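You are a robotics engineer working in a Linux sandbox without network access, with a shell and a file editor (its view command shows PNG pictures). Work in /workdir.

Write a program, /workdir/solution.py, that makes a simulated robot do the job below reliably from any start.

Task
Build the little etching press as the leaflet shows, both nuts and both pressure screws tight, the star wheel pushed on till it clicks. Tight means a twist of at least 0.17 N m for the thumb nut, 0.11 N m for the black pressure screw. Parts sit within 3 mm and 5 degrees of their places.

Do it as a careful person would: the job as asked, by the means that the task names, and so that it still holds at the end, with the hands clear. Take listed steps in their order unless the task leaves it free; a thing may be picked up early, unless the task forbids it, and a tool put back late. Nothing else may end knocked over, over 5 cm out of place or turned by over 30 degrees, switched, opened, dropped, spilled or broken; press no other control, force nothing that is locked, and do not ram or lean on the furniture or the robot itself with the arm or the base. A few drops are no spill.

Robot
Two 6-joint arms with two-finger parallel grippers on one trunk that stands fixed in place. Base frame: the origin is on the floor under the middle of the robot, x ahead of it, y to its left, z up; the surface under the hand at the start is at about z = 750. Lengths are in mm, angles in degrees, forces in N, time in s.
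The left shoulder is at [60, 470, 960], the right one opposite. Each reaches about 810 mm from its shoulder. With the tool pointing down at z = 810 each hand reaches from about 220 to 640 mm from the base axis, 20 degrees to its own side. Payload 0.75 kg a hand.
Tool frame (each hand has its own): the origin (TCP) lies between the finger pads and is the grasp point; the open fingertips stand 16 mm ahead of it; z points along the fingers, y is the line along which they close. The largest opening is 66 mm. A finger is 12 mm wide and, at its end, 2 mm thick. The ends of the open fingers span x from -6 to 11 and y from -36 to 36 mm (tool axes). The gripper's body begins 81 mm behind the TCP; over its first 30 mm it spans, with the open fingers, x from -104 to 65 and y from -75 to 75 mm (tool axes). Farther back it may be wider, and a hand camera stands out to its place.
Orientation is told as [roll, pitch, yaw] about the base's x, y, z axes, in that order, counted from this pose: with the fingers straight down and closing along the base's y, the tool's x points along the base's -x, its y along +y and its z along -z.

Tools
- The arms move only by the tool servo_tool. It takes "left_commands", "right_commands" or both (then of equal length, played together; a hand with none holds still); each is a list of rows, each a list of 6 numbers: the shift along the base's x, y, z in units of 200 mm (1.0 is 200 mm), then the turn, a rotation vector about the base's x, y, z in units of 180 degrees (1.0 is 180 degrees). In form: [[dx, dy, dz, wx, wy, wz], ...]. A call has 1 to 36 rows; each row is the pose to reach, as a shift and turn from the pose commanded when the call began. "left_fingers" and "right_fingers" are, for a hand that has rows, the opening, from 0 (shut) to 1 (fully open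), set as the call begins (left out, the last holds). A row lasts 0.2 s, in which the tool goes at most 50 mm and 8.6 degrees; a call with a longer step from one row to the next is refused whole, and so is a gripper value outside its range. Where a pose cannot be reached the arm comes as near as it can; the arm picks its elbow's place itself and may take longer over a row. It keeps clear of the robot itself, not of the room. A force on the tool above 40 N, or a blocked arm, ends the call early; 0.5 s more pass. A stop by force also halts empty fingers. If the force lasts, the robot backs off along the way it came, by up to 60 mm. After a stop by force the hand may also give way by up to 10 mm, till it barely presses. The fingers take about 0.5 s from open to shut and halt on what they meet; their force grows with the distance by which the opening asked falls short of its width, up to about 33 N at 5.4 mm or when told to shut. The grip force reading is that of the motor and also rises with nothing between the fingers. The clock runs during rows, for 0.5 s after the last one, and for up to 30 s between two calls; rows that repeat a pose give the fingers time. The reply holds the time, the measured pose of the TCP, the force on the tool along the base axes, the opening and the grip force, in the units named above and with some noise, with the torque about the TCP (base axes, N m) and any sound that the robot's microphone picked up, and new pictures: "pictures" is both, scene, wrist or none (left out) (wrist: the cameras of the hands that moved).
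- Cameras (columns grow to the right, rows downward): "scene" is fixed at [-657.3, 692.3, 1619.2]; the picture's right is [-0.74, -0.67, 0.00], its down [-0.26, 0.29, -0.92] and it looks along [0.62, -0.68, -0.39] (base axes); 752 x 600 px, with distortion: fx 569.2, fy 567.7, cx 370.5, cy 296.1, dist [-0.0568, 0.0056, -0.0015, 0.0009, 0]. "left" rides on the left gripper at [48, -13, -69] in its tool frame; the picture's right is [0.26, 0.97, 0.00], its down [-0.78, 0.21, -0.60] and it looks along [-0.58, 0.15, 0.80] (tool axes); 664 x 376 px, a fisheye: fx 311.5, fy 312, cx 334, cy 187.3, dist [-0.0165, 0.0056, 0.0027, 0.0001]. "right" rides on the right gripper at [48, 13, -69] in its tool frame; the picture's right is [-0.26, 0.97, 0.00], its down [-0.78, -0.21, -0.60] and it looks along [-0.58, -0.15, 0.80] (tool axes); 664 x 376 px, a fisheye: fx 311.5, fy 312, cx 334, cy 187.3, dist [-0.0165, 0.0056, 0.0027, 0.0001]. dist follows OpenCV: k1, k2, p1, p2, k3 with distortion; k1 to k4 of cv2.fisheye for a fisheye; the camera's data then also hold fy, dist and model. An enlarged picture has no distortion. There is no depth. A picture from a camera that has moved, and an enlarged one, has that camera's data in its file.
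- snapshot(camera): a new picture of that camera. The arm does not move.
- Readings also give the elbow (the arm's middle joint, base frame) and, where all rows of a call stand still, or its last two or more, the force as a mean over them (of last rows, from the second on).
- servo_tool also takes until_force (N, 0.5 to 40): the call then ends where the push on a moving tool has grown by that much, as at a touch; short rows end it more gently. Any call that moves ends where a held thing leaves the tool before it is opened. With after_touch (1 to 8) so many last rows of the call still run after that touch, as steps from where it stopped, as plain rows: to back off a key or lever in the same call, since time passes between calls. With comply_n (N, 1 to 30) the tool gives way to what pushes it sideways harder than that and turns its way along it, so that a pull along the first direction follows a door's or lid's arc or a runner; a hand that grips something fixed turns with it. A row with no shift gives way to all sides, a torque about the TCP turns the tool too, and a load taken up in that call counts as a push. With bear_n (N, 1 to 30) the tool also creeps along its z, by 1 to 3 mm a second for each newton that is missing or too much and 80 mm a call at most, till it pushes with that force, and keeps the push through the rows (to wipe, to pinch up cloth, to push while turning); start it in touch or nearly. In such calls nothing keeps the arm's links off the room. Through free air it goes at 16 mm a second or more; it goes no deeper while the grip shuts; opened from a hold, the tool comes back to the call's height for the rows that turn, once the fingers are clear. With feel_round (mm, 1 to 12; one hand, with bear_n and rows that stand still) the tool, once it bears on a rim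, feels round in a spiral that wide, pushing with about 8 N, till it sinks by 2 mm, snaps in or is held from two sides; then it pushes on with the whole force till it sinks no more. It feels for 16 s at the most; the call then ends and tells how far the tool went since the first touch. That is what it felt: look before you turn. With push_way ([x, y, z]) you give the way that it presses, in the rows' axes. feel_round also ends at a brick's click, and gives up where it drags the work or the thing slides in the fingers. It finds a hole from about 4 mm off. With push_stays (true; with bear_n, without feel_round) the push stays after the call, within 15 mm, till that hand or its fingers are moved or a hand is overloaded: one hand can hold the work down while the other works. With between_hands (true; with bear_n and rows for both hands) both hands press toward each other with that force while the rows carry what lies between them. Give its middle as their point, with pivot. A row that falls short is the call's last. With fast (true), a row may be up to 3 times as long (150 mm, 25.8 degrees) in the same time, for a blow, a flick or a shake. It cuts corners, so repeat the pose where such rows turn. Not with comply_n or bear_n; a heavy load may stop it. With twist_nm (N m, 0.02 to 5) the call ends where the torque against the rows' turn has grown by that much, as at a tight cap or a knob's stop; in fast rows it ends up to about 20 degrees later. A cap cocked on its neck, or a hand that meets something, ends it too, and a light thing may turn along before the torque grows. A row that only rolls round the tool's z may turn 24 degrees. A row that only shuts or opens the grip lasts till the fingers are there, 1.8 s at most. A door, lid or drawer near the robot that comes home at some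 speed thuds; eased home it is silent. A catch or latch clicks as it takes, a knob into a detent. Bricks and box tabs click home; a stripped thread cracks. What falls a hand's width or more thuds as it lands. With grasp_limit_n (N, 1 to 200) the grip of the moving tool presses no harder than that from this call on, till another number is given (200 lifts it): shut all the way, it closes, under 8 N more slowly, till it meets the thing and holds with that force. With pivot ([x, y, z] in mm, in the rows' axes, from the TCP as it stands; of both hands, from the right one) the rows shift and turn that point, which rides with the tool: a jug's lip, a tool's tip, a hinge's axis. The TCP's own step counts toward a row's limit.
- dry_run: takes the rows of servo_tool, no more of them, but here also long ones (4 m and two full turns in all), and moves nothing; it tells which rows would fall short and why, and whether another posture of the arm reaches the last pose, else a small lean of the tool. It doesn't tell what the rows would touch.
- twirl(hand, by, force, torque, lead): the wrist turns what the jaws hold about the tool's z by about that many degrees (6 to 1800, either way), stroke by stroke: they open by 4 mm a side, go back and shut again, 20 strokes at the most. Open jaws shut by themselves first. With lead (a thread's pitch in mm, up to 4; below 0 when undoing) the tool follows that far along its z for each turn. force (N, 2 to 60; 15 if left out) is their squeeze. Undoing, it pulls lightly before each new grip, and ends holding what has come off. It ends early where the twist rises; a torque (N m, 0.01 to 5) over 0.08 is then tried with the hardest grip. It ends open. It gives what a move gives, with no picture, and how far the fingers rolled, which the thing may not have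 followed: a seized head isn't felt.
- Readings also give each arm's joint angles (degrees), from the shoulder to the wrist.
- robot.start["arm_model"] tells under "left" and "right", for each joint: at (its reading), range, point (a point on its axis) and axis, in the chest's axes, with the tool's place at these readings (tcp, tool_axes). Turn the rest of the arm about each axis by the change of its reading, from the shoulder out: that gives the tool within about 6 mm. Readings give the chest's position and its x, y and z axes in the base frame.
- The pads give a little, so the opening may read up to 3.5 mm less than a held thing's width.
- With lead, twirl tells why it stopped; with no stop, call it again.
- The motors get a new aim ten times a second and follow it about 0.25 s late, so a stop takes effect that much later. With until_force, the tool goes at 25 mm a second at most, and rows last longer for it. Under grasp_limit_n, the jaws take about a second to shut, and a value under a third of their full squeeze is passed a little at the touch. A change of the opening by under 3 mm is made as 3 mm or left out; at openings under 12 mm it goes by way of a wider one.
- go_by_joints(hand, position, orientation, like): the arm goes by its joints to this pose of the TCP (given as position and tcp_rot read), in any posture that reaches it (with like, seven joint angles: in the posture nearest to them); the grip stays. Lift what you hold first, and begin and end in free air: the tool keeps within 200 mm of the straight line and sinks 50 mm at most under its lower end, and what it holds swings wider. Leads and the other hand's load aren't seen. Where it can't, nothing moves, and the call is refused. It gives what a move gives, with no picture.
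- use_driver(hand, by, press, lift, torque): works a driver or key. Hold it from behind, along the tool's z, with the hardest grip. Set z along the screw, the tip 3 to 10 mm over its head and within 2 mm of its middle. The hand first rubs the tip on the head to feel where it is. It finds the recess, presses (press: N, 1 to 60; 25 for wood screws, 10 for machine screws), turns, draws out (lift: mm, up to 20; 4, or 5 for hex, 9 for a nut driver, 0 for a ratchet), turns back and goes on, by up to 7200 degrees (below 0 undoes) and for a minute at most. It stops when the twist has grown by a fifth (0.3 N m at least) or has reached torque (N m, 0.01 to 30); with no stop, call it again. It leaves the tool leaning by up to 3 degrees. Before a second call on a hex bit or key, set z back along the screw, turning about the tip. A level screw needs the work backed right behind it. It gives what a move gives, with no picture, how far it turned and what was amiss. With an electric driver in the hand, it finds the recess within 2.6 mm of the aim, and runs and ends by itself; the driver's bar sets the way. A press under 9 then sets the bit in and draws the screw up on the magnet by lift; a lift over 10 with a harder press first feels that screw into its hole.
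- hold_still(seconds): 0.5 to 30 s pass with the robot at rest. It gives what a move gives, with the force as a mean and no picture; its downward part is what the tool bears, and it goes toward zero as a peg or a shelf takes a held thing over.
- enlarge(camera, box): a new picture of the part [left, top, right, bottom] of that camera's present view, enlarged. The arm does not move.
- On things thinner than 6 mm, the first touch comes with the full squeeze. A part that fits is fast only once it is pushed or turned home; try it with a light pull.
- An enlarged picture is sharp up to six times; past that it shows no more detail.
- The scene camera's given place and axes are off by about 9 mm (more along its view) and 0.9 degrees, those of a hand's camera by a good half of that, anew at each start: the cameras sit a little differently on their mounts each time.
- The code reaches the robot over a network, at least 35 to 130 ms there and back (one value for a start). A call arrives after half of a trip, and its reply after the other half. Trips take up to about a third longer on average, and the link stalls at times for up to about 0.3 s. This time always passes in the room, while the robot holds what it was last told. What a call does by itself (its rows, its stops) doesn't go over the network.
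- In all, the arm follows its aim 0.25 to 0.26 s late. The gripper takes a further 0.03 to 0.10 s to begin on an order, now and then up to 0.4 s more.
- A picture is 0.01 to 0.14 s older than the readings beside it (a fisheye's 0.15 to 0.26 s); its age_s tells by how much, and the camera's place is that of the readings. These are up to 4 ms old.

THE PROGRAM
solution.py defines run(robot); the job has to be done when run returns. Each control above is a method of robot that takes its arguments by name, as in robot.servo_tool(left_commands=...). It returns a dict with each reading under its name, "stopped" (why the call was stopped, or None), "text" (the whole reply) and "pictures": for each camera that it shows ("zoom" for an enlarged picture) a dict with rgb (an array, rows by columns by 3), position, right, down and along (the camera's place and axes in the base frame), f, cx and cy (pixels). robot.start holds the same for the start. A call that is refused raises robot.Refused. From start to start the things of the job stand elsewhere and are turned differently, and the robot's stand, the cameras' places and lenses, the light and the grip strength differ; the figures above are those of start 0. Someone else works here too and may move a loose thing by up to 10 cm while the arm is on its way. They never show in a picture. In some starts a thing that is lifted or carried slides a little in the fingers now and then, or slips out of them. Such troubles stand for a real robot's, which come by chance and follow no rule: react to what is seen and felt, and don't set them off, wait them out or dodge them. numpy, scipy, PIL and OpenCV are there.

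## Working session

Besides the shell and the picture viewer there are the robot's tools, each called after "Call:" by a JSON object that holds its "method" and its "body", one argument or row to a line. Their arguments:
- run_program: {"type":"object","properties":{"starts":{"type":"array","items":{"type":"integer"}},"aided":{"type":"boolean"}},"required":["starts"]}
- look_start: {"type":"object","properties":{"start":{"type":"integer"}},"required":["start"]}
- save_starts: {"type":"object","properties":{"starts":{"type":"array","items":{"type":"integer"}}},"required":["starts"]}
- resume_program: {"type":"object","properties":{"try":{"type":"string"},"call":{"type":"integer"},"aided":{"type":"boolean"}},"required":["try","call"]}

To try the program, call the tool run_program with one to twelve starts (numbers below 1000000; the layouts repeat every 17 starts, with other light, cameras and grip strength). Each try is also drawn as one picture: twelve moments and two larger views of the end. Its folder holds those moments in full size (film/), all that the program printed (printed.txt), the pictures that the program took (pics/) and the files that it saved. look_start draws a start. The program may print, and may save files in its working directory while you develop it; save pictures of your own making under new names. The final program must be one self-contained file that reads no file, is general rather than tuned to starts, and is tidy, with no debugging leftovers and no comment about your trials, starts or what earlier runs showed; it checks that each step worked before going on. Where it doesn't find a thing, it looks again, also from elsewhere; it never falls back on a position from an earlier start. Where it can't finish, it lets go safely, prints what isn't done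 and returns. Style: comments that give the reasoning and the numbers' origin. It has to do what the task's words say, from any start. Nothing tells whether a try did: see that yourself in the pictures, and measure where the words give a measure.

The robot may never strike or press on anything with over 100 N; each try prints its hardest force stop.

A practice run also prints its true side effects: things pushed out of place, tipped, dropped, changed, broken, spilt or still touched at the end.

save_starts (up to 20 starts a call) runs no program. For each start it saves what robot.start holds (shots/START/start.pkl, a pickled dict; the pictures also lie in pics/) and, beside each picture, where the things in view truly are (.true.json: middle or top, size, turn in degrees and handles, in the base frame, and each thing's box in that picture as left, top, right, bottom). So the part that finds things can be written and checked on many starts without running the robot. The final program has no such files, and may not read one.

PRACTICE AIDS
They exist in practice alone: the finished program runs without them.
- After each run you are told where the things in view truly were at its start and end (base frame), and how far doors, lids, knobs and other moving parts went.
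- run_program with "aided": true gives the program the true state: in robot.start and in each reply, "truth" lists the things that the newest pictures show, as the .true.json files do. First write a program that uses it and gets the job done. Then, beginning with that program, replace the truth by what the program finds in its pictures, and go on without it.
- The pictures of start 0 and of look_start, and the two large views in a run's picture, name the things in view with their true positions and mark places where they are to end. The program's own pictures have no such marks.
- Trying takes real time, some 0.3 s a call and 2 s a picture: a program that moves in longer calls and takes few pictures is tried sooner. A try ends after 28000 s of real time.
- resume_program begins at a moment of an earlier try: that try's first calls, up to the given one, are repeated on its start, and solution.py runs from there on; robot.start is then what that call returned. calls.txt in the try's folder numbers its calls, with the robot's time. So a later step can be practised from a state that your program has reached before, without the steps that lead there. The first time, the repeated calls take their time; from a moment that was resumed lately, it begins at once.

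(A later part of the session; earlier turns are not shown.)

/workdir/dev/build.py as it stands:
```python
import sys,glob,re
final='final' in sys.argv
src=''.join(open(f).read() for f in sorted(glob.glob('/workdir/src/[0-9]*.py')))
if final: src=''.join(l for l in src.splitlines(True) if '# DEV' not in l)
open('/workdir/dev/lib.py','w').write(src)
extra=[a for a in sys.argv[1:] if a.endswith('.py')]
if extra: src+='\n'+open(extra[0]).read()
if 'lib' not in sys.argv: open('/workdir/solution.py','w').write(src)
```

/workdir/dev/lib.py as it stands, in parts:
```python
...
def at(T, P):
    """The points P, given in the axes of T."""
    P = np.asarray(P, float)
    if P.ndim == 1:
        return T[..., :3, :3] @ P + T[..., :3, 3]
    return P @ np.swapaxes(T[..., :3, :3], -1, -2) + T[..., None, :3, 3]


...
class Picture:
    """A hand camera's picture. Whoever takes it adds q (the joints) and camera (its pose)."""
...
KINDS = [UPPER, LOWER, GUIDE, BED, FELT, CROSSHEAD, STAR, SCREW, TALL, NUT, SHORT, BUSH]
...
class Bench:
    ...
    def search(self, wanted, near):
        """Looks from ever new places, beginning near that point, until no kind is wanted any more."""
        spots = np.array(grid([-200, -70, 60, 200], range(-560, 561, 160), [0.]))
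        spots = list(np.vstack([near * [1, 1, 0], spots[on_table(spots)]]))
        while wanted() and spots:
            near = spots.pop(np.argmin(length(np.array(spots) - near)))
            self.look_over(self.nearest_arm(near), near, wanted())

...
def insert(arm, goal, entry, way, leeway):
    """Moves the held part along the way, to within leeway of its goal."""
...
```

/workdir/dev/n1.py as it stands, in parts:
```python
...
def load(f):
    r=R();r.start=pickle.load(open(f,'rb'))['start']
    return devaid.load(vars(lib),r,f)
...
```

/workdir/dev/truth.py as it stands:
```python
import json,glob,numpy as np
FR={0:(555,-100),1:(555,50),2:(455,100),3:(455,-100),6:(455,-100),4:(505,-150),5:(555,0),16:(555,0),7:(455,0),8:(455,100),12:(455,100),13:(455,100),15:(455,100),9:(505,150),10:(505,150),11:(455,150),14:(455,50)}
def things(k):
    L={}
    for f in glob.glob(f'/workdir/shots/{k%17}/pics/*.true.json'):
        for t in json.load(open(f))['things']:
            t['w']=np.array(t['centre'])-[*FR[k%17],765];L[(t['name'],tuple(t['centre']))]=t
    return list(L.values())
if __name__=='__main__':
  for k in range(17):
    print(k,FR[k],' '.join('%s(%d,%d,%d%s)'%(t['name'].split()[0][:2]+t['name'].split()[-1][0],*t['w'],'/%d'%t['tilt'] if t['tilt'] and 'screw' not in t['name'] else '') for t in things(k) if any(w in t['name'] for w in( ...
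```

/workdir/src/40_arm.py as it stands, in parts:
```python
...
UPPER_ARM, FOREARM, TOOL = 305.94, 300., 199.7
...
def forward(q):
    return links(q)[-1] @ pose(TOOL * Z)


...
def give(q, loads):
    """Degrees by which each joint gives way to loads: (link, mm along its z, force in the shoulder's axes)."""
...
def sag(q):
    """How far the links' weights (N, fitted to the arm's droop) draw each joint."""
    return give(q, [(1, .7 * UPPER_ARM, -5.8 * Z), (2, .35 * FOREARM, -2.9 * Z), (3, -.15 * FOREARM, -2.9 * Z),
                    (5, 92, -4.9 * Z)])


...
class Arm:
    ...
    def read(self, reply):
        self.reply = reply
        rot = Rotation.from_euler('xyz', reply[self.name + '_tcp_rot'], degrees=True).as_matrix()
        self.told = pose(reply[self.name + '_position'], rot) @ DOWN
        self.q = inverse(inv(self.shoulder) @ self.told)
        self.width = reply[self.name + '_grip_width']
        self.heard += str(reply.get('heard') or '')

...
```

```bash
cd /workdir; cat src/85_threads.py src/87_star.py src/90_job.py
```

```text
# ---------------------------------------------------------------------------------------------
# Nuts and screws. The arms seldom reach far enough to stand upright over them, so the hand leans
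# and swings round the thread's axis, in strokes as long as its joints allow.
# ---------------------------------------------------------------------------------------------
def longest_stroke(bench, part, shuffle):
    """The arm, and the tool poses of its clockwise stroke in the part's axes, 4 degrees apart. After a
    failure, `shuffle` lets another of the good ones win."""
    site, width, options = bench.site(part), part.kind.widths[0], []
    for arm in bench.arms:
        for grip in pinches([part.kind.rim * Z], Y, np.arange(0, 68, 7.5), 6):
            stroke = turn(Z, -np.arange(0, 720, 4)) @ grip
            tools = part.T @ stroke
            q = arm.joints(tools)
            ok = (strain(q) < 1) & np.r_[True, abs(np.diff(q, axis=0)).max(1) < 12]
            backed = arm.joints(tools @ pose(-BACK * Z))
            ok &= (strain(backed) < 1.5) & (abs(backed - q).max(1) < 50)
            for back, spare in ((0, 0), (0, 14), (BACK, 14)):
                ok[ok] = site.room(arm, tools[ok] @ pose(-back * Z), width + spare) > 0
            ends = np.flatnonzero(~np.r_[False, ok, False])
            k = np.diff(ends).argmax()
            # A camera under the hand sees little of the press; one straight overhead cannot tell the height.
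            slant = angle(at(grip, arm.mount()[:3, 3]) - part.kind.rim * Z, Z)
            merit = np.diff(ends)[k] * (1 + .3 * min(grip[2, 0], 0)) * min(1, .6 + slant / 90) - angle(grip[:3, 2], -Z) / 15
            if np.diff(ends)[k] > 6:
                options.append((merit * (1 + .3 * np.sin(shuffle * len(options))), arm, stroke[ends[k]:ends[k + 1] - 1]))
    note('strokes', [4 * len(o[2]) for o in options])  # DEV
    if not options:
        raise Trouble(f'no hand has room to turn the {part.kind.name}')
    return max(options, key=lambda option: option[0])[1:]


def twist(arm, tools, limit):
    """Turns through these poses, a row each. True if the twist rose by limit N m on the way."""
    try:
        arm.trace(tools, rest=0, learn=0, twist_nm=limit)
        return False
    except Trouble as trouble:
        if 'torque' not in str(trouble):
            raise
        return True


def upright(part):
    """Stands the part's estimate straight. Its head is seen best; but as long as the thread has not
    taken, it may lean, and then only its foot is on the axis."""
    point = part.kind.rim * Z * (angle(part.T[:3, 2], Z) < 4)
    part.T = pose(at(part.T, point) - point)
    return part.T


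def swing_back(arm, part, stroke):
    """Opens the fingers and takes them back to the beginning of the stroke."""
    arm.set_fingers(part.kind.widths[0] + 14)
    tools = part.T @ stroke
    i = length(tools[:, :3, :3] - arm.tool()[:3, :3]).sum(1).argmin()
    arm.trace(tools[[*range(i - 1, 0, -2), 0]], rest=4)


def screw_down(bench, arm, stroke, part, depth, tight):
    """Runs the part down to about that height, in quick strokes that stop when the twist rises. Two slow
    strokes then tighten it to 0.3 N m, about where the pads slip, and a third has to feel a fifth more
    than `tight`. Returns with the fingers open round it."""
    width, limits = part.kind.widths[0], []
    grasp(bench, arm, part, stroke[0], width)
    arm.held = part.grip = None
    turned, mark = 0, part.T[2, 3]
    for n in range(150):
        pressed, limit = pose(-2 * Z) @ upright(part), limits.pop(0) if limits else None
        a0 = arm.tool()  # DEV
        if limit:
            stopped = twist(arm, pressed @ turn(Z, -np.arange(1, 23)) @ stroke[0], limit)
        else:
            stopped = twist(arm, pressed @ stroke[2::2], .12)
        note('STR', n, limit, stopped, 'went', int(length(as_step(inv(a0) @ arm.tool())[3:])), 'z', part.T[2, 3], 'off', at(arm.tool(), FINGERTIP - 6 * Z) - at(part.T, part.kind.rim * Z), 'Tz', arm.reply[arm.name + '_wrist_torque'][2], arm.width)  # DEV
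        swing_back(arm, part, stroke)
        if not locate(bench, arm, part, 2) or n % 6 == 5 and not (bench.track_frame(arm) and locate(bench, arm, part, 2)):
            raise Trouble(f'the {part.kind.name} cannot be made out')
        height, turned = upright(part)[2, 3], turned + 4 * len(stroke)
        if stopped and height < depth + 2:
            if limit and not limits:
                return
            limits = limits if limit else [.3, .3, 1.2 * tight]
        if height < mark - .8:
            turned, mark = 0, height
        if turned > 1000 + 30 * len(stroke) and not limits:     # near three turns, and no progress
            raise Trouble(f'the {part.kind.name} does not go down its thread')
        shut_at(arm, part.T @ stroke[0], width)
    raise Trouble(f'the {part.kind.name} does not get tight')


def take_stock(bench, arm, part):
    """After trouble on a thread: frees the hand, and looks where the frame and the part are now."""
    if length(at(arm.tool(), FINGERTIP) - part.middle()) < 40:
        let_go(arm, part.kind.widths[0] + 4)
    bench.track_frame(arm, insist=True)
    if not find_again(bench, arm, part):
        part.seated = False
        bench.lose(part)


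def fasten(bench, kind, start, depth, tight):
    """Sets a nut or screw on its thread at `start` and screws it down."""
    bushes = [p.T @ pose(5.1 * Z) for p in bench.parts if p.kind is BUSH and kind is SCREW]
    part, arm = install(bench, kind, [start], bushes), None
    for tries in range(7):
        try:
            if arm and part.seated:
                take_stock(bench, arm, part)
                if tries % 2 == 0 and part.T[2, 3] > start.home[2, 3] - .5:     # the thread does not take: set it on anew
                    part.seated = False
            if not part.seated:
                part = install(bench, kind, [start], bushes, part=part)
            upright(part)
            arm, stroke = longest_stroke(bench, part, tries)
            note('STROKE', arm.name, 4 * len(stroke), 'lean', angle(stroke[0][:3, 2], -Z), 't', arm.reply['t'])  # DEV
            screw_down(bench, arm, stroke, part, depth, tight)
            let_go(arm, kind.widths[0])
            bench.track_frame(arm)
            return
        except Trouble as trouble:
            note('TROUBLE', trouble)  # DEV
    raise Trouble(f'the {kind.name} is not tight')


# ---------------------------------------------------------------------------------------------
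# The star wheel. It slides onto its shaft freely, up to a detent 2 mm short of home. Any sideways
# force jams it, and the arm cannot push much over 17 N straight ahead; so it is rocked over the
# detent under a straight push, as one walks a tight knob onto its spindle.
# ---------------------------------------------------------------------------------------------
def hold_down(bench, arm, site):
    """Presses the frame onto the board, with the shut fingers on the crosshead, if there is room."""
    x, y, spin, lean, roll = np.random.default_rng(0).uniform([-14, -18, -180, 0, -180], [10, 18, 180, 62, 180], (6000, 5)).T
    tools = bench.frame @ pose(np.c_[x, y, 113 + 0 * x]) @ turn(Z, spin) @ turn(Y, lean) @ turn(Z, roll) @ DOWN @ pose(-FINGERTIP)
    costs = (lean / 40) ** 2 + abs(tools[:, 2, 1])
    arm.set_fingers(0, grasp_limit_n=10)
    for up in (6, 30):
        costs += strain(arm.joints(pose(up * Z) @ tools))
        ok = np.isfinite(costs)
        costs[ok] += np.where(site.room(arm, pose(up * Z) @ tools[ok], 14) > 0, 0, np.inf)
    note('hold', np.isfinite(costs).sum(), costs.min(), lean[costs.argmin()])  # DEV
    for i in np.argsort(costs)[:8]:
        if np.isfinite(costs[i]) and travel(arm, site, arm.joints(pose(30 * Z) @ tools[i])):
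            arm.glide(pose(8 * Z) @ tools[i])
            for force in (0, 6, 14, 22):
                arm.glide(tools[i], 3, learn=0, push=-force * Z)
            return True
    return False


def firmest(arm, way, most):
    """The greatest straight push up to `most` N: the arm counts as blocked when it is 80 mm off its aim."""
    here = arm.shoulder @ forward(arm.q)
    return next(f for f in range(most, 0, -1) if length((arm.aims(arm.q[None], -f * way)[0][0] - here)[:3, 3]) < 71 - most / 10)


def rock(arm, goal, way, force, degrees):
    """Pushes the star wheel and swings its hub twice round a cone about the middle of its bore."""
    out, phase = gap(arm, goal, way) - 1, np.linspace(0, 1, 30)
    for share in (.5, 1):
        bring(arm, goal, out, way, rest=1, push=-share * force * way)
    tilts = degrees * np.minimum(1, 6 * np.minimum(phase, 1 - phase))[:, None] * at(turn(Z, 720 * phase), X)
    hubs = pose(out * way) @ goal @ pose(8 * Z) @ step(np.c_[0 * tilts, tilts]) @ pose(-8 * Z)
    arm.trace(hubs @ inv(arm.held.grip), learn=0, push=-force * way)
    note('    rocked', force, degrees, gap(arm, goal, way), arm.heard, arm.width, np.array(arm.reply[arm.name + '_wrist_force']))  # DEV
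    bring(arm, goal, gap(arm, goal, way), way)


def slide_on(arm, goal, entry, way):
    """Slides the hub onto the shaft in steps of 3 mm; where it catches, it feels round and then rocks."""
    come_near(arm, goal, entry, way)
    bring(arm, goal, entry - 4, way)
    halts = 0
    while gap(arm, goal, way) > 2.5:
        out = gap(arm, goal, way)
        bring(arm, goal, out - 3, way, push=-(1 + halts / 2) * way)
        if gap(arm, goal, way) > out - .7:
            halts += 1
            if out < 5:
                return
            if halts > 7:
                raise Trouble('the star wheel does not go onto its shaft')
            if halts in (2, 4):
                feel_round(arm, goal, out - 6, way)
            elif halts > 4:
                rock(arm, goal, way, 5, 2)


def push_on(bench, arm, places, goal, entry):
    """Pushes the star wheel on till it clicks. Past 16 N the frame would slide or tip, so for a harder
    push the other hand holds it down."""
    part, way = arm.held, places.way
    other = bench.arms[arm is bench.arms[0]]
    try:
        slide_on(arm, goal, entry, way)
        inspect(bench, arm)
        if gap(arm, goal, way) > 6:
            raise Trouble('the star wheel has slid in the fingers instead of going on')
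    except Trouble:
        bring(arm, goal, entry + 14, way, rest=4)
        raise
    arm.heard, holding = '', False
    for n, degrees in enumerate((2.5, 2.5, 4, 2.5, 4, 4, 6, 6, 8, 8)):
        try:
            if n == 3:
                holding = hold_down(bench, other, bench.site(also=[(HAND, arm.tool()), (STAR.shape, part.T)]))
            rock(arm, goal, way, firmest(arm, way, 28 if holding else 16), degrees)
            inspect(bench, arm)
        except Trouble as trouble:
            note('TROUBLE', trouble)  # DEV
            bring(arm, goal, gap(arm, goal, way), way)
        part.clicked = 'snap' in arm.heard or 'click' in arm.heard
        if part.clicked:
            break
    part.T, part.seated = arm.tool() @ part.grip, True
    if holding:
        other.glide(other.tool(), learn=0)
        other.glide(pose(30 * Z) @ other.tool(), learn=0)
        park(other, bench.site(also=[(HAND, arm.tool())]))
    let_go(arm, part.width)
    locate(bench, arm, part, 2)
    return True


# ---------------------------------------------------------------------------------------------
# The job, in the leaflet's order. Heights follow from the models: the slots' floor is at 12 and
# their mouth at 105, the V of a block holds a bearing 16 over its foot, and so on upward.
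# ---------------------------------------------------------------------------------------------
def seat(x, y, z, entry, R=SAME, slide=0, **details):
    """Where the hand cannot follow a part to the bottom of its slot, the part may slide the last
    `slide` mm by itself; the less the better. In the slot's very mouth it may also be a little askew,
    which lends the arm a centimetre of reach."""
    home = pose((x, y, z)) @ R
    choices = [(h, 0, 0) for h in np.linspace(slide, 0, int(slide / 2) + 1)]
    if slide > max(entry - 10, 10):
        choices += grid(np.arange(slide, slide - 7, -2), [-3, 0, 3], [-1.2, 0, 1.2])
    h, roll, yaw = np.array(choices, float).T
    poses = pose(np.outer(h, Z) + (x, y, z)) @ turn(X, roll) @ turn(Z, yaw) @ R
    return Places(poses, entry - h, h / 8 + abs(roll) / 4 + abs(yaw), home=home, **details)


BED_HEIGHT = 42.4


def built_in(bench, kind):
    return next(p for p in bench.parts if p.kind is kind and p.seated)


def off_centre(bench, part, height):
    """How far the bed or felt is off the frame's middle, in mm and degrees; its height is given."""
    return misfit(part.kind, pose((0, 0, height - part.T[2, 3])) @ part.T, bench.frame @ pose(height * Z))


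def roll_home(bench, bed):
    """Takes the bed near one end, where the posts leave room for the fingers, and moves it to the middle."""
    home = bench.frame @ pose(BED_HEIGHT * Z) @ turn(Z, 180 * (bed.T[0, 0] < 0))
    grips = pinches(grid([0], [-80, -70, -60, 60, 70, 80], [4.5]), X, FROM_ABOVE, 1.5)
    site, ends = bench.site(bed), Places([bed.T, home], entry=0)
    costs = np.array([rate(bench, arm, site, SAME[None], ends, grips, np.full(len(grips), 58))[0].sum(0)
                      for arm in bench.arms])
    if not np.isfinite(costs.min()):
        raise Trouble('no hand has room to take the bed')
    i, j = np.unravel_index(costs.argmin(), costs.shape)
    arm, before = bench.arms[i], bed.T
    bench.trying = arm, bed.T @ grips[j]
    grasp(bench, arm, bed, grips[j], 58)
    try:
        level = pose((0, 0, bed.T[2, 3] - BED_HEIGHT)) @ home
        for _ in range(2 * (length((level - bed.T)[:3, 3]) > 8)):
            here = arm.tool() @ bed.grip
            bring(arm, here @ step(.7 * as_step(inv(here) @ level)), 0, Z, .5)
        inspect(bench, arm)
        settle(arm, level)
    finally:
        bed.T = arm.tool() @ bed.grip
        for felt in [p for p in bench.parts if p.kind is FELT and p.seated]:
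            felt.T = bed.T @ inv(before) @ felt.T
        let_go(arm, 58)
    return arm


def centre_bed(bench, within, arm=None):
    """The bed rolls freely and has 4 mm of room to each side. This looks whether it is within so many mm
    and degrees of the middle, and rolls it there if not."""
    bed = built_in(bench, BED)
    for _ in range(5):
        try:
            if arm is None:
                arm = bench.nearest_arm(bed.middle())
                view(bench, arm, bed)
            bench.track_frame(arm)
            if find_again(bench, arm, bed):
                note('  bed', *off_centre(bench, bed, BED_HEIGHT))  # DEV
                if np.less(off_centre(bench, bed, BED_HEIGHT), within).all():
                    return
                arm = roll_home(bench, bed)
        except Trouble as trouble:
            note('TROUBLE', trouble)  # DEV
            recover(bench)


def lay_bed(bench):
    """There is no room for fingers at the middle of a centred bed, so it is put down off centre."""
    bed = install(bench, BED, [seat(0, y, BED_HEIGHT, 84, within=(9, 4)) for y in (-58, -46, 46, 58)])
    centre_bed(bench, (1.1, 1.5), min(bench.arms, key=lambda arm: length(arm.tool()[:3, 3] - bed.middle())))
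    if off_centre(bench, bed, BED_HEIGHT)[0] > 5:
        raise Trouble('the bed cannot be rolled to the middle')


def lay_felt(bench):
    """Nothing guides the felt, and laying it may nudge the bed; so both are looked at, and put right."""
    felt = None
    for tries in range(4):
        felt = install(bench, FELT, [seat(0, 0, BED_HEIGHT + 9.5, 75, slide=4, within=(7, 8))], part=felt)
        arm = min(bench.arms, key=lambda arm: length(arm.tool()[:3, 3] - felt.middle()))
        centre_bed(bench, (1.5, 2), arm)
        arm = min(bench.arms, key=lambda arm: length(arm.tool()[:3, 3] - felt.middle()))
        find_again(bench, arm, felt)
        note('  felt', *off_centre(bench, felt, BED_HEIGHT + 8))  # DEV
        if tries == 3 or np.less(off_centre(bench, felt, BED_HEIGHT + 8), (1.6 + .3 * tries, 3)).all():
            return
        felt.seated = False


def fit_star(bench):
    if not install(bench, STAR, [seat(-49.3, 0, 70.2, 20, turn(Y, -90), way=-X, push=20)], finish=push_on).clicked:
        raise Trouble('the star wheel is on its shaft, but has not been heard to click')


def check_bed(bench):
    centre_bed(bench, (2, 3))
    bed, felt = built_in(bench, BED), built_in(bench, FELT)
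    find_again(bench, min(bench.arms, key=lambda arm: length(arm.tool()[:3, 3] - felt.middle())), felt)
    note('  END', off_centre(bench, bed, BED_HEIGHT), off_centre(bench, felt, BED_HEIGHT + 8))  # DEV
    for part in (bed, felt):
        if not np.less(off_centre(bench, part, BED_HEIGHT), (3, 5)).all():
            raise Trouble(f'the {part.kind.name} is off the middle')


# Of each pair the far one comes first, as the near one would be in the hand's way. A roller would run
# off the board, so the first guide may change hands in the second one's notches.
STEPS = [('far short block', install, SHORT, [seat(CHEEK, 0, 12, 93, slide=89)]),
         ('near short block', install, SHORT, [seat(-CHEEK, 0, 12, 93, slide=89)]),
         ('lower roller', install, LOWER, [seat(0, 0, 28, 87, ON_SIDE, 40)]),
         ('right guide roller', install, GUIDE, [seat(0, -NOTCH, 35, 13, ON_SIDE, 2)], [pose((0, NOTCH, 35)) @ ON_SIDE]),
         ('left guide roller', install, GUIDE, [seat(0, NOTCH, 35, 13, ON_SIDE, 2)]),
         ('bed', lay_bed),
         ('felt', lay_felt),
         ('long-shafted roller', install, UPPER, [seat(0, 0, 70.4, 44.6, ON_SIDE, 10)]),
         ('far tall block', install, TALL, [seat(CHEEK, 0, 74.7, 30.6, slide=22)]),
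         ('near tall block', install, TALL, [seat(-CHEEK, 0, 74.7, 30.6, slide=22)]),
         ('crosshead', install, CROSSHEAD, [seat(0, 0, 105, 21, slide=2)]),
         ('far thumb nut', fasten, NUT, seat(CHEEK, -STUD, 119.5, 6.5), 113, .17),
         ('near thumb nut', fasten, NUT, seat(-CHEEK, STUD, 119.5, 6.5), 113, .17),
         ('look at the bed', centre_bed, (1.6, 2.5)),
         ('far pressure screw', fasten, SCREW, seat(CHEEK, 0, 108, 5, within=(6, 12)), 101.8, .11),
         ('near pressure screw', fasten, SCREW, seat(-CHEEK, 0, 108, 5, within=(6, 12)), 101.8, .11),
         ('star wheel', fit_star),
         ('last look at bed and felt', check_bed)]


def clear_off(bench):
    """Leaves the hands empty and away from the press."""
    for arm in bench.arms:
        for _ in range(3):
            try:
                if arm.held:        # with no seat to go to, the plan takes it to a free spot of the board
                    put(bench, arm, *line_up(bench, arm, Plan(bench, arm.held, [])))
                park(arm, bench.site())
                break
            except Trouble:
                recover(bench)


def run(robot):
    bench, steps = Bench(robot), list(STEPS)
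    import sys; sys.path.insert(0, '/workdir/dev'); import devaid; bench = Bench(devaid.Proxy(robot))  # DEV
    try:
        bench.get_bearings()
        bench.survey()
        note('SAVED', 0, devaid.save(bench, 's0'), [(p.kind.name, p.middle().astype(int).tolist(), round(float(p.fit.score), 2)) for p in bench.parts])  # DEV
        while steps:
            _, action, *details = steps[0]
            action(bench, *details)
            steps.pop(0)
            note('SAVED', _, len(STEPS) - len(steps), devaid.save(bench, 's%d' % (len(STEPS) - len(steps))), 't', bench.arms[0].reply['t'], bench.arms[1].reply['t'], 'MB', devaid.memory())  # DEV
        print('The press is built.')
    except (Trouble, Hopeless) as trouble:
        print(f'Stopped, as {trouble}. Not done:', ', '.join(step[0] for step in steps))
    clear_off(bench)
```

```bash
cd /workdir; cat dev/devaid.py; cat dev/km.py dev/n1.py dev/n4.py; ls runs/044_start67 | head -30; cat dev/ed.py
```

```text
import os,pickle,numpy as np,cv2
from truth import FR
N=[0];LAST={}
def start(): return int(os.getcwd().split('start')[-1].split('_')[0])
class Proxy:
    def __init__(s,r): s.r=r;s.start=r.start;s.Refused=r.Refused;s.n=0
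    def __getattr__(s,k):
        f=getattr(s.r,k)
        def g(**a):
            s.n+=1;o=f(**a)
            if o.get('pictures'): LAST['truth']=o.get('truth')
            return o
        return g
def truth(arm,kind,T):
    t=LAST.get('truth')
    if not t: return ''
    if isinstance(t,dict): t=t.get('things',t)
    m=T[:3,:3]@kind.shape.middle+T[:3,3];o=np.array([*FR[start()%17],765])
    c=[(np.linalg.norm(np.array(x['centre'])-o-m),i) for i,x in enumerate(t) if kind.name in x['name'] and 'centre' in x]
    if not c: return 'TRUE none'
    x=t[min(c)[1]];return 'TRUE %s yaw %s tilt %s'%((np.array(x['centre'])-o).astype(int),x.get('yaw'),x.get('tilt'))
def shname(G,s):
    return next((k.name for k in G['KINDS'] if k.shape is s),None) or next((n for n in ('FRAME','CAPPED') if G[n] is s),None)
def keep(G,p,shape,T,tag,blockers=(),T0=None):
    d={k:v for k,v in vars(p).items() if k not in('rgb','kept','fingers')}
    pickle.dump((N[0]+1,tag,shname(G,shape),T0,T,[(shname(G,s),t) for s,t in blockers],d,cv2.imencode('.jpg',p.rgb,[1,97])[1],None if p.fingers is None else cv2.imencode('.png',p.fingers.astype('uint8'))[1]),open('fits.pkl','ab'))
    k=460/p.rgb.shape[0];I=cv2.resize(p.rgb,None,fx=k,fy=k,interpolation=cv2.INTER_AREA)
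    for u in G['seen_edges'](shape,T,p,blockers)[1]: cv2.circle(I,tuple(np.round(((u+.5)*k-.5)*8).astype(int)),5,(0,255,255),-1,cv2.LINE_AA,3)
    N[0]+=1;cv2.imwrite('k%03d_%s.jpg'%(N[0],tag),I[:,:,::-1]);G['note']('     pic',N[0])
def save(b,name):
    G_KINDS=lambda: b.missing.__func__.__globals__['KINDS']
    r=b.arms[0].robot
    st=dict(n=r.n,frame=b.frame,arms=[{k:v for k,v in vars(a).items() if k not in('robot','reply','lens','held')} for a in b.arms],
        parts=[(p.kind.name,{k:v for k,v in vars(p).items() if k not in('kind','fit')},p.fit.score) for p in b.parts],
        fixtures=b.fixtures[2:] and [(next((k.name for k in G_KINDS() if k.stand is s),'PLATFORM'),T) for s,T in b.fixtures[2:]],start={k:v for k,v in r.start.items()},held=[b.parts.index(a.held) if a.held else None for a in b.arms])
    pickle.dump(st,open(name+'.pkl','wb'));return r.n
def load(G,robot,f):
    st=pickle.load(open(f,'rb'));r=Proxy(robot);now=r.start;r.start=st['start'];b=G['Bench'](r);r.n=st['n'];b.frame=st.get('frame',b.frame)
    class F: pass
    for n,v,s in st['parts']:
        p=G['Part']([k for k in G['KINDS'] if k.name==n][0],None,F());p.fit.score=s;vars(p).update(v);b.parts.append(p)
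    for a,v,h in zip(b.arms,st['arms'],st['held']):
        vars(a).update(v);a.reply=now;a.held=None if h is None else b.parts[h]
    b.fixtures+=[(next((k.stand for k in G['KINDS'] if k.name==s[0]),G['PLATFORM']),s[1]) for s in st.get('stands',[])+st.get('fixtures',[]) if isinstance(s,tuple)]
    return b
def memory():
    import resource
    return resource.getrusage(resource.RUSAGE_SELF).ru_maxrss//1024
import sys,glob,cv2
from mos import mosaic
d=sys.argv[1];F=[glob.glob(f'/workdir/runs/{d}/k{int(n):03d}_*')[0] for n in sys.argv[2:]]
mosaic([cv2.resize(i,(int(460*i.shape[1]/i.shape[0]),460)) if i.shape[1]<=470 else cv2.resize(i,(460,int(460*i.shape[0]/i.shape[1]))) for i in [cv2.imread(f)[::-1,::-1,::-1] for f in F]],min(len(F),3),labels=[f.split('/')[-1] for f in F])
import pickle,sys,numpy as np
sys.path.insert(0,'/workdir/dev')
import lib,devaid
from lib import *
np.set_printoptions(precision=1,suppress=True,linewidth=200)
class R:
    Refused=Exception
def load(f):
    r=R();r.start=pickle.load(open(f,'rb'))['start']
    return devaid.load(vars(lib),r,f)
if __name__=='__main__':
    b=load('/workdir/runs/042_start0/s0.pkl');arm=b.arms[1]
    part=[p for p in b.parts if p.kind is SHORT][1]
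    arm.q=np.array([ 67.79,60.69,64.35,-60.9,30.1,81.19]);goal=np.array([ 23.53,67.11,30.09,41.89,69.13,-80.29])
    part.T=pose((-165.43,173.44,21.2))@turn(Z,30-90)@pose(-SHORT.shape.middle);part.grip=inv(arm.tool())@part.T;arm.held=part;arm.opening=18.8
    site=b.site(part)
    print([ (c,w[-1]) for c,w in ways_up(arm,site,arm.q)]);print([ (c,w[-1]) for c,w in ways_up(arm,site,goal)])
    q=arm.q
    line = np.vstack([q, arm.joints(pose(np.outer(np.arange(10, 131, 10), Z)) @ arm.tool(q))]);print(line)
    print(site.leeway(arm,line,False,-np.inf),site.leeway(arm,line,True,-np.inf))
    u=ways_up(arm,site,arm.q);d=ways_up(arm,site,goal)
    for i,a in u[-3:]:
        for j,c in d[-3:]:
            print(i,j,site.leeway(arm,between(a[-1],c[-1],1.2),True,-np.inf).min())
import sys,json,glob,re,time;sys.path.insert(0,'/workdir/dev')
from n1 import *
import truth as tr
def pics(run,state='s0',lo=0,hi=None):
    """survey pictures: (call, is_zoom, arm, Picture)"""
    d=f'/workdir/runs/{run}';b=load(f'{d}/{state}.pkl');hi=hi or b.arms[0].robot.n;arm=None;seen=0
    for f in sorted(glob.glob(d+'/pics/*.json'),key=lambda f:int(f.split('/')[-1].split('_')[0])):
        n=int(f.split('/')[-1].split('_')[0])
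        if 'true' in f or 'scene' in f or n==0: continue
        if 'zoom' not in f: arm=b.arms['right' in f];seen+=1
        if not lo<n<=hi or n<70: continue
        data=json.load(open(f));data['rgb']=cv2.imread(f[:-4]+'png')[...,::-1];arm.width=66
        yield n,'zoom' in f,b,arm,arm.picture(data)
RUNS=[f'044_start{k}' for k in (51,52,53,55,56,58,60,61,62,64,65,67)]
if __name__=='__main__':
  np.set_printoptions(precision=2);C=[]
  for run in RUNS:
    for n,z,b,arm,p in pics(run):
        for K,c in ((LOWER,(-70,200,17)),(UPPER,(-60,-200,17))):
            uv=p.pixels(np.array(c,float));d=length(p.camera[:3,3]-c)
            if z and length(uv-p.size/2)<150 and p.f[0]*60/d<200:
                T=pose(c)@ON_SIDE;dd=[5,5,2,1,1,3]
                F=[polish(s,max([Fit(s,t,p,dd,sp) for sp in (2,5)],key=lambda f:f.score),p,dd,expected=t) for s,t in((LOWER.shape,T),(UPPER.shape,T),(UPPER.shape,T@UPSIDE_DOWN))]
                print(run,n,K.name[:5],int(d),[(round(float(f.score),2),int(f.evidence)) for f in F],at(F[0].T,[0,0,0.])-c)
                C.append((run,n,K is UPPER,p,F[0].T))
  pickle.dump(C,open('/tmp/rollers.pkl','wb'))
calls.txt
film
film.png
fits.pkl
k001_locate.jpg
k002_locate.jpg
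k003_inspect.jpg
k004_inspect.jpg
k005_track.jpg
k006_inspect.jpg
k007_track.jpg
k008_locate.jpg
k009_locate.jpg
k010_locate.jpg
k011_inspect.jpg
k012_inspect.jpg
k013_track.jpg
k014_inspect.jpg
k015_track.jpg
k016_locate.jpg
k017_locate.jpg
k018_locate.jpg
k019_inspect.jpg
k020_inspect.jpg
k021_track.jpg
k022_inspect.jpg
k023_track.jpg
k024_locate.jpg
k025_locate.jpg
k026_locate.jpg
def sub(p,a,b):
    p='/workdir/src/'+p;s=open(p).read();assert a in s,(p,a);open(p,'w').write(s.replace(a,b))
def cut(p,a,b,new):
    p='/workdir/src/'+p;s=open(p).read();i=s.index(a);j=s.index(b,i) if b else len(s);open(p,'w').write(s[:i]+new+s[j:])
```

```bash
cd /workdir; grep -n "stuck" -B9 runs/044_start60/notes.txt | cut -c1-260 | head -60
```

```text
377-95| take left long-shafted roller lean 16.82 t 631.3
378-95|   locate long-shafted roller [0.77, 0.77, 0.77, 0.77] 0.62 370 moved [-0.09 -0.1   0.05  0.25  0.09 -0.  ] at [ -70.43 -200.42   17.47] TRUE [ -71 -200   17] yaw -90.0 tilt 90
379-95|      pic 67
380-95|   near 20 [ 0.11 -0.21 -1.65  0.19 -0.36 -0.14]
381-96|   locate long-shafted roller [0.76, 0.76, 0.76, 0.76] 0.6 314 moved [-0.    0.29 -0.12 -0.01  0.13 -0.  ] at [ -70.55 -200.14   17.5 ] TRUE [ -71 -200   17] yaw -90.0 tilt 90
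382-96|      pic 68
383-96|   near 7 [-0.37 -0.73 -0.84  0.05  0.13  0.24]
384-96|   at [-0.88 -0.44 -0.13 -0.09 -0.05 -0.02]
385-96|   shut 29.6 30.0 33.5 [-1.44  0.14  0.19 -0.19 -0.14  0.01]
386:96| TROUBLE the long-shafted roller is stuck
```

```bash
cd /workdir; sed -n 386,440p runs/044_start60/notes.txt | cut -c1-250; grep -n "631\.\|64[0-9]\.[0-9]" runs/044_start60/calls.txt | cut -c1-300 | head -20
```

```text
96| TROUBLE the long-shafted roller is stuck
96| plan long-shafted roller [ -70.55 -200.14   17.5 ] take [0.48 0.  ] finish [ 0. inf] direct [1.66  inf] best [1.66  inf]
96| take left long-shafted roller lean 16.72 t 653.8
97|   locate long-shafted roller [0.24, 0.32, 0.32, 0.76] 0.5 393 moved [ 2.07  0.1  -7.49 -0.16  8.82 -0.  ] at [ -77.92 -200.06   17.04] TRUE [ -78 -200   17] yaw -93.0 tilt 81
97|      pic 69
97|   near 20 [ 1.24  1.63 -5.55 -0.16  0.32  0.13]
97|   locate long-shafted roller [0.82, 0.82, 0.82, 0.82] 0.74 350 moved [ 0.1   0.14 -0.19  0.08  0.34  0.01] at [ -78.11 -199.91   17.03] TRUE [ -78 -200   17] yaw -93.0 tilt 81
97|      pic 70
97|   near 7 [ 0.63  1.35 -2.39 -0.16  0.14  0.2 ]
97|   at [ 0.82  1.27 -1.75 -0.27  0.17  0.1 ]
97|   at [-0.79 -1.93  4.92  0.02 -0.27 -0.21]
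97|   at [-0.54 -2.65  5.33  0.22 -0.17 -0.18]
97|   shut 29.2 30.0 32.8 [-2.84 -1.25  2.88  0.54 -0.27  0.2 ]
97| TROUBLE the left arm cannot reach that far
99| put [inf, 10.0] False [-129.5  130.    10. ] lean 7.23
99|   inspect long-shafted roller 3 0.74 298 slid [-1.15 -0.55 -2.41 -0.   -0.01  0.24] w 29.2 at [-142.42  131.17   37.15] TRUE [-142  131   37] yaw -91.0 tilt 90
99|      pic 71
99|     in 21.0 [-1.77  0.66 -1.52] [ 0.28  0.47 -0.01] [-3.4  3.7 -1.8]
99|     in 18.0 [ 0.75 -0.11  0.4 ] [-0.12 -0.23  0.03] [ 0.2 -0.9 -0.6]
99|     in 15.5 [-0.37  0.78 -0.18] [-0.02 -0.03  0.14] [-0.3 -0.3 -1.4]
99|     in 5.0 [-1.01  0.35 -0.47] [0.06 0.18 0.14] [-0.4  0.3 -1.3]
99|     in 0.3 [-0.73 -0.16  0.62] [-0.05  0.18  0.02] [-1.3  0.5  3.9]
100|   inspect long-shafted roller 3 0.74 296 slid [-0.   -0.03 -0.06  0.03  0.09 -0.08] w 29.2 at [-141.59  128.84   11.35] TRUE [-141  129   11] yaw -90.0 tilt 90
100|      pic 72
100|   locate long-shafted roller [0.7, 0.71, 0.71, 0.71] 0.45 342 moved [-1.11  0.39 -0.93 -0.18 -0.48  0.  ] at [-140.93  130.08   11.08] TRUE [-141  130   10] yaw -90.0 tilt 90
100|      pic 73
100| plan long-shafted roller [-140.93  130.08   11.08] take [ 0. inf] finish [ 0. inf] direct [ 0. inf] best [ 0. inf]
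100| take left long-shafted roller lean 0.51 t 694.6
100|   locate long-shafted roller [0.65, 0.85, 0.85, 0.85] 0.76 372 moved [ 0.36 -0.14 -0.94  0.17  0.43 -0.  ] at [-141.86  130.05   10.77] TRUE [-141  130   10] yaw -90.0 tilt 90
100|      pic 74
100|   near 20 [-1.63 -0.91 -1.23  0.05 -0.21 -0.  ]
100|   locate long-shafted roller [0.87, 0.87, 0.87, 0.87] 0.8 288 moved [-0.05 -0.14  0.23  0.05  0.08  0.  ] at [-141.63  129.91   10.8 ] TRUE [-141  130   10] yaw -90.0 tilt 90
100|      pic 75
100|   near 7 [-0.82 -0.41 -1.02  0.07 -0.28 -0.11]
100|   at [ 0.49  0.67  0.08 -0.11  0.13 -0.2 ]
100|   shut 29.6 30.0 33.0 [ 0.4   0.67  0.18 -0.01  0.13 -0.1 ]
101|   inspect long-shafted roller 3 0.83 276 slid [-0.13 -0.47  0.23  0.01 -0.04  0.07] w 29.6 at [-144.09  132.33   33.08] TRUE [-144  132   33] yaw -91.0 tilt 89
101|      pic 76
101| put [0.0] True [ 0.07 -0.42 70.4 ] lean 0.17
101|   inspect long-shafted roller 3 0.85 278 slid [ 0.01  0.03 -0.01  0.01 -0.06 -0.04] w 29.6 at [ -9.9   -1.6  128.95] TRUE [-10  -2 129] yaw -90.0 tilt 90
101|      pic 77
101|   track [0.78, 0.78] 217 [-0.33 -0.32 -0.06 -0.01  0.03 -0.01] TRUE none
101|      pic 78
101|     in 53.6 [ 0.39 -0.23 -0.74] [ 0.11 -0.17  0.04] [ 8.  -5.8 -2.5]
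101|     in 50.6 [ 0.49 -0.05  0.26] [ 0.01 -0.17  0.03] [ 8.4 -5.6 -3.8]
101|     in 48.1 [-1.46  1.33 -2.78] [ 0.21  0.64 -0.07] [-5.4  4.5 -3.4]
101|     in 37.6 [ 0.78 -0.05  0.65] [-0.19 -0.16 -0.09] [ 0.9 -0.3 -1.6]
101|     in 15.6 [0.07 0.35 1.95] [-0.2  -0.16 -0.04] [ 0.9 -0.1 -1.3]
101|     in 0.3 [ 0.18 -0.14  1.23] [-0.21 -0.26 -0.07] [ 1.2  0.1 -1.1]
101|   inspect long-shafted roller 3 0.8 227 slid [ 0.11 -0.09 -0.12 -0.01  0.25 -0.07] w 29.6 at [-10.37  -0.51  72.27] TRUE [-10   0  72] yaw -90.0 tilt 90
101|      pic 79
101|   track [0.81, 0.81] 479 [-0.24 -0.18  0.19 -0.02 -0.05 -0.07] TRUE none
101|      pic 80
101|   locate long-shafted roller [0.82, 0.82, 0.82, 0.82] 0.67 287 moved [-0.02 -0.23  0.58 -0.19 -0.45  0.  ] at [-10.16  -0.4   70.27] TRUE [-10   0  70] yaw -90.0 tilt 90
101|      pic 81
469:469 631.3 s servo_tool
470:470 631.4 s snapshot
471:471 631.5 s snapshot
472:472 631.6 s snapshot
473:473 631.8 s snapshot
474:474 631.9 s snapshot
479:479 642.0 s servo_tool
480:480 642.0 s snapshot
481:481 644.0 s servo_tool
482:482 645.6 s servo_tool
483:483 646.7 s servo_tool
484:484 649.1 s servo_tool
1029:1029 1644.3 s servo_tool
1030:1030 1645.9 s servo_tool
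```

```bash
cd /workdir; for k in 51 52 55 56 60 62 64 65 67; do echo == $k; grep -A0 "inspect" runs/044_start$k/notes.txt | grep "roller\|bed" | head -0; done; head -5 runs/044_start60/calls.txt | cut -c1-400; cat runs/044_start60/printed.txt
```

```text
== 51
== 52
== 55
== 56
== 60
== 62
== 64
== 65
== 67
1 0.9 s go_by_joints
2 1.0 s dry_run
3 3.4 s servo_tool
4 4.2 s go_by_joints
5 4.2 s dry_run
Stopped, as the felt is off the middle. Not done: last look at bed and felt
```

```bash
cd /workdir/dev; python build.py lib; for k in 51 62; do grep -n "stuck" -B7 -A2 ../runs/044_start$k/notes.txt | grep -v pic | cut -c1-220; done; ls ../runs/044_start60/pics | sed -n '300,310p'
```

```text
234-90|   near 20 [-2.35  0.91 -2.13 -0.    0.11 -0.25]
235-90|   locate lower roller [0.76, 0.76, 0.76, 0.76] 0.43 286 moved [ 0.3   0.18 -0.1   0.05  0.   -0.  ] at [-70.08 200.39  17.03] TRUE [-70 200  17] yaw -90.0 tilt 90
237-90|   near 7 [-0.46  0.27 -0.38 -0.01  0.21 -0.3 ]
238-90|   at [-1.21 -0.16 -1.05 -0.35  0.05  0.19]
239-90|   shut 29.4 30.0 33.1 [-1.15  0.18 -0.83 -0.24 -0.01  0.26]
240:90| TROUBLE the lower roller is stuck
241-91| plan lower roller [-70.08 200.39  17.03] take [0.   2.71] finish [ inf 3.94] direct [  inf 12.92] best [14.37 12.92]
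242-91| take right lower roller lean 45.51 t 457.1
--
280-97|   locate lower roller [0.79, 0.79, 0.79, 0.79] 0.69 294 moved [ 0.14  0.02 -0.32 -0.05  0.06  0.  ] at [-141.89  139.49   10.94] TRUE [-142  139   10] yaw -150.0 tilt 90
282-97|   near 7 [ 0.1   1.48 -0.35 -0.04  0.04  0.3 ]
283-97|   at [ 0.53  1.71 -2.64 -0.16  0.12  0.02]
284-97|   at [-0.77 -1.68  1.21  0.23  0.    0.02]
285-97|   at [-0.6  -0.72 -0.38  0.34 -0.11  0.07]
286-97|   shut 29.4 30.0 32.6 [-0.45 -0.3  -0.68  0.24 -0.11  0.07]
287:97| TROUBLE the lower roller is stuck
288-97| plan lower roller [-141.89  139.49   10.94] take [0.   0.42] finish [ inf 3.94] direct [ inf 4.37] best [ inf 4.37]
289-97| take right lower roller lean 15.01 t 539.8
--
439-106|   locate bed [0.91, 0.91, 0.91, 0.91] 0.86 514 moved [-0.18  0.    0.59 -0.53  0.15  0.12] at [-139.97  169.53   -1.46] TRUE [-139  170   -1] yaw -90.0 tilt 0
441-106|   near 7 [-0.4   0.56 -1.63  0.07  0.2  -0.16]
442-106|   at [ 3.2   2.35 -2.33 -0.19  0.3  -0.  ]
443-106|   at [ 2.47  1.86 -1.83 -0.13  0.29  0.27]
444-106|   at [ 2.13  1.82 -2.32 -0.54  0.47  0.47]
445-106|   shut 57.4 58.0 33.0 [ 2.06  0.93 -2.15 -0.35  0.49  0.12]
446:106| TROUBLE the bed is stuck
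447-106| plan bed [-139.97  169.53   -1.46] take [0.   1.51] finish [ inf 0.13] direct [ inf 1.79] best [ inf 1.79]
448-106| take right bed lean 22.12 t 784.2
410-106|   near 20 [-0.54 -0.47 -1.09 -0.04  0.    0.09]
411-106|   locate long-shafted roller [0.76, 0.76, 0.76, 0.76] 0.68 383 moved [ 0.21 -0.17  0.09  0.13  0.11  0.  ] at [ -69.94 -200.17   16.84] TRUE [ -71 -200   17] yaw -90.0 tilt 90
413-106|   near 7 [-0.61  0.66 -0.36 -0.14  0.12  0.09]
414-106|   at [ 0.28  0.21 -0.04 -0.14  0.14 -0.01]
415-106|   shut 29.6 30.0 33.2 [ 0.39 -0.12 -0.08  0.26 -0.08  0.03]
416:106| TROUBLE the long-shafted roller is stuck
417-106| plan long-shafted roller [ -69.94 -200.17   16.84] take [0.32 0.  ] finish [0.   2.66] direct [0.42 2.72] best [0.42 2.72]
418-106| take left long-shafted roller lean 14.99 t 637.3
1430_left.png
1431_left.json
1431_left.png
1432_zoom.json
1432_zoom.png
143_zoom.json
143_zoom.png
144_zoom.json
144_zoom.png
145_zoom.json
145_zoom.png
```

```bash
cd /workdir/dev; cat > n5.py <<'E'
import sys,re;sys.path.insert(0,'/workdir/dev')
from n1 import *
def fits(run):
    f=open(f'/workdir/runs/{run}/fits.pkl','rb');D={}
    while 1:
        try: r=pickle.load(f)
        except EOFError: return D
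        D[r[0]]=r
def picof(r):
    p=Picture.__new__(Picture);vars(p).update(r[6]);p.rgb=cv2.imdecode(r[7],1);p.kept={};p.fingers=None if r[8] is None else cv2.imdecode(r[8],0)>0
    return p
if __name__=='__main__':
  for k in (51,60,62):
    run=f'044_start{k}';D=fits(run);last=0
    for l in open(f'/workdir/runs/{run}/notes.txt'):
        m=re.search(r'pic (\d+)',l)
        if m: last=int(m[1])
        if 'stuck' in l or 'cannot reach' in l:
            q=D[last][6]['q'];print(k,l.strip(),q,sag(q))
E
python n5.py; grep -n "stuck" -A16 ../runs/044_start51/notes.txt | grep -v pic | cut -c1-200 | sed -n '1,14p;30,60p'
```

```text
51 90| TROUBLE the lower roller is stuck [46.7 72.8 38.2 38.6 36.6 21.3] [ 0.   1.6  0.6 -0.2  0.1 -0. ]
51 97| TROUBLE the lower roller is stuck [ 58.8  66.4  40.5 -11.1  60.5 120.7] [0.  1.5 0.6 0.1 0.1 0. ]
51 106| TROUBLE the bed is stuck [ 51.   65.6  48.9  23.7  45.1 123.4] [ 0.   1.5  0.6 -0.1  0.1  0. ]
60 96| TROUBLE the long-shafted roller is stuck [-52.1  70.   31.5  -4.1  61.6 -52.4] [0.  1.6 0.6 0.  0.1 0. ]
60 97| TROUBLE the left arm cannot reach that far [-50.4  76.2  18.4 -11.4  74.3 128.9] [0.  1.6 0.6 0.1 0.  0. ]
62 106| TROUBLE the long-shafted roller is stuck [-54.9  65.   41.7  -9.2  59.4 127.4] [0.  1.5 0.6 0.1 0.1 0. ]
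240:90| TROUBLE the lower roller is stuck
241-91| plan lower roller [-70.08 200.39  17.03] take [0.   2.71] finish [ inf 3.94] direct [  inf 12.92] best [14.37 12.92]
242-91| take right lower roller lean 45.51 t 457.1
243-92|   locate lower roller [0.12, 0.17, 0.21, 0.21] 0.04 389 moved [ 4.3  -0.41  4.71  5.47  0.74  0.01] at [-65.36 199.98  12.73] TRUE [-78 199  15] yaw -90.0 tilt 82
245-92|   locate lower roller [0.13, 0.14, 0.17, 0.18] 0.06 388 moved [ 0.96 -2.99  1.79  0.48 -1.    0.  ] at [-68.29 197.4   16.07] TRUE [-78 199  15] yaw -90.0 tilt 82
247-93|   locate lower roller [0.12, 0.26, 0.77, 0.77] 0.65 402 moved [ 1.06 -0.94 -7.7   1.81  7.94 -0.  ] at [-77.78 199.46  15.95] TRUE [-78 199  15] yaw -90.0 tilt 82
249-93| TROUBLE the lower roller is not where it was
250-94| plan lower roller [-77.78 199.46  15.95] take [ 0. inf] finish [ inf 3.94] direct [inf inf] best [14.4  inf]
251-94| take left lower roller lean 0.32 t 383.4
252-94|   locate lower roller [0.77, 0.76, 0.76, 0.77] 0.62 319 moved [ 0.21 -0.34 -0.14 -0.04  0.11 -0.  ] at [-77.96 199.13  15.76] TRUE [-78 199  15] yaw -90.0 tilt 82
254-94|   near 20 [ 0.5   0.26 -1.83  0.32 -0.06  0.16]
255-94|   locate lower roller [0.75, 0.75, 0.75, 0.75] 0.58 286 moved [ 0.24 -0.41 -0.05  0.04 -0.05  0.  ] at [-78.06 198.72  15.52] TRUE [-78 199  15] yaw -90.0 tilt 82
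--
287:97| TROUBLE the lower roller is stuck
448-106| take right bed lean 22.12 t 784.2
449-106|   locate bed [0.06, 0.92, 0.92, 0.92] 0.83 444 moved [-5.79 -2.57 -0.09  0.58 -0.25  0.72] at [-145.77  166.89   -1.53] TRUE [-146  164   -1] yaw -89.0 tilt 0
451-106|   near 20 [-1.52 -1.15 -2.09  0.18 -0.16 -0.09]
452-106|   locate bed [0.79, 0.79, 0.79, 0.79] 0.02 471 moved [-0.11 -0.15  0.36  0.31 -0.48  0.02] at [-145.91  166.71   -1.18] TRUE [-146  164   -1] yaw -89.0 tilt 0
454-106|   near 7 [-0.97  0.9   0.11 -0.06  0.06 -0.12]
455-106|   at [-3.64 -0.44 -0.88  0.37 -0.63  0.02]
456-106|   at [-2.53 -0.21 -0.97  0.02 -0.61  0.39]
457-106|   at [-1.51  0.16 -1.29 -0.18 -0.31  0.37]
458-106|   shut 57.4 58.0 33.0 [-1.37  1.72 -1.14 -0.08 -0.42  0.11]
459-108|   inspect bed 94 0.74 408 slid [ 4.69  0.36 -2.4   0.88 -0.4  -0.36] w 57.4 at [-148.28  155.06    9.18] TRUE [-149  157   10] yaw -89.0 tilt 1
461-108| put [0.3, 0.3, inf, inf] True [  0.19 -57.62  42.4 ] lean 22.54
462-108|   inspect bed 3 0.74 407 slid [-0.17  0.39 -0.16  0.33  0.69  0.03] w 57.4 at [ -0.7  -61.14 141.7 ] TRUE [  0 -59 142] yaw -90.0 tilt 2
```

```bash
cd /workdir/dev; cat > n6.py <<'E'
from n5 import *
import collections
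R=collections.defaultdict(list)
for k in (51,52,53,55,56,58,60,61,62,64,65,67):
    run=f'044_start{k}';D=fits(run);L=open(f'/workdir/runs/{run}/notes.txt').read().split('\n')
    for i,l in enumerate(L):
        if '  shut' in l and 'inspect' in L[i+1] and 'pic' in L[i+2]:
            n=int(L[i+2].split()[-1]);a,b=D[n-1],D[n];K=[x for x in KINDS if x.name==b[2]][0]
            if a[1]!='locate' or at(a[4],K.shape.middle)[2]>30: continue
            q=b[6]['q'];rise=at(b[3],K.shape.middle)[2]-at(a[4],K.shape.middle)[2]
            c=(forward(q+give(q,[(5,TOOL+10,Z)]))-forward(q))[2,3]
            R[K.name].append((c,26-rise))
for k,v in R.items():
    v=np.array(v);print(k,len(v),'w',(v[:,0]@v[:,1]/(v[:,0]@v[:,0])).round(2),' '.join('%.1f:%.0f'%tuple(x) for x in v[np.argsort(v[:,0])]))
E
python n6.py
```

```text
short bearing block 28 w 2.02 0.3:-0 0.3:-1 0.4:-1 0.4:-2 0.5:-0 0.6:-0 0.6:0 0.6:0 0.7:-2 0.7:-1 0.8:0 0.8:-0 0.8:1 0.9:1 1.0:2 1.0:-1 1.0:1 1.1:1 1.1:2 1.2:2 1.2:4 1.3:1 1.4:1 1.4:5 1.7:5 1.8:3 2.2:8 2.2:7
lower roller 11 w 6.68 0.7:3 0.7:2 0.8:5 0.8:5 0.9:5 1.2:8 1.3:10 1.3:7 1.6:10 2.0:15 2.2:16
guide roller 25 w 2.84 0.6:1 0.6:-1 0.6:-0 0.6:0 0.6:1 0.6:-1 0.7:2 0.7:0 0.8:1 0.8:-1 1.0:3 1.0:1 1.0:1 1.0:2 1.1:2 1.1:3 1.1:3 1.2:5 1.2:3 1.4:4 1.4:4 1.8:6 2.1:7 2.6:10 2.8:9
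bed 13 w 5.77 0.5:0 1.1:5 1.1:5 1.2:6 1.3:6 1.3:7 1.7:7 1.7:11 1.8:9 1.8:12 1.9:12 2.1:11 2.2:16
felt 10 w 1.69 0.9:0 1.0:2 1.1:3 1.1:1 1.1:2 1.1:3 1.3:1 1.4:1 1.5:3 1.5:3
long-shafted roller 7 w 6.96 0.7:3 0.9:5 1.1:8 1.2:9 1.4:10 1.5:11 2.0:14
tall bearing block 16 w 2.0 0.4:-2 0.6:0 0.6:2 0.8:1 0.9:-0 1.1:3 1.1:1 1.3:4 1.4:2 1.4:5 1.5:4 1.6:2 1.6:1 2.0:4 2.0:4 2.2:6
crosshead 9 w 3.82 0.8:4 0.9:1 1.0:4 1.1:4 1.3:6 1.3:6 1.3:6 1.4:2 2.4:10
thumb nut 12 w 2.28 0.4:0 0.4:1 0.5:-1 0.6:-1 0.6:0 0.6:1 0.7:1 1.0:0 1.4:5 1.5:3 1.7:6 1.9:5
pressure screw 14 w 2.52 0.5:0 0.7:-0 0.8:1 1.1:2 1.4:3 1.6:3 1.7:5 1.9:4 2.0:6 2.1:7 2.3:8 2.4:6 2.6:7 3.0:6
star wheel 11 w 2.98 1.1:2 1.4:4 1.6:4 1.7:4 1.7:3 1.9:6 2.0:5 2.1:6 2.1:8 2.1:7 2.1:7
```

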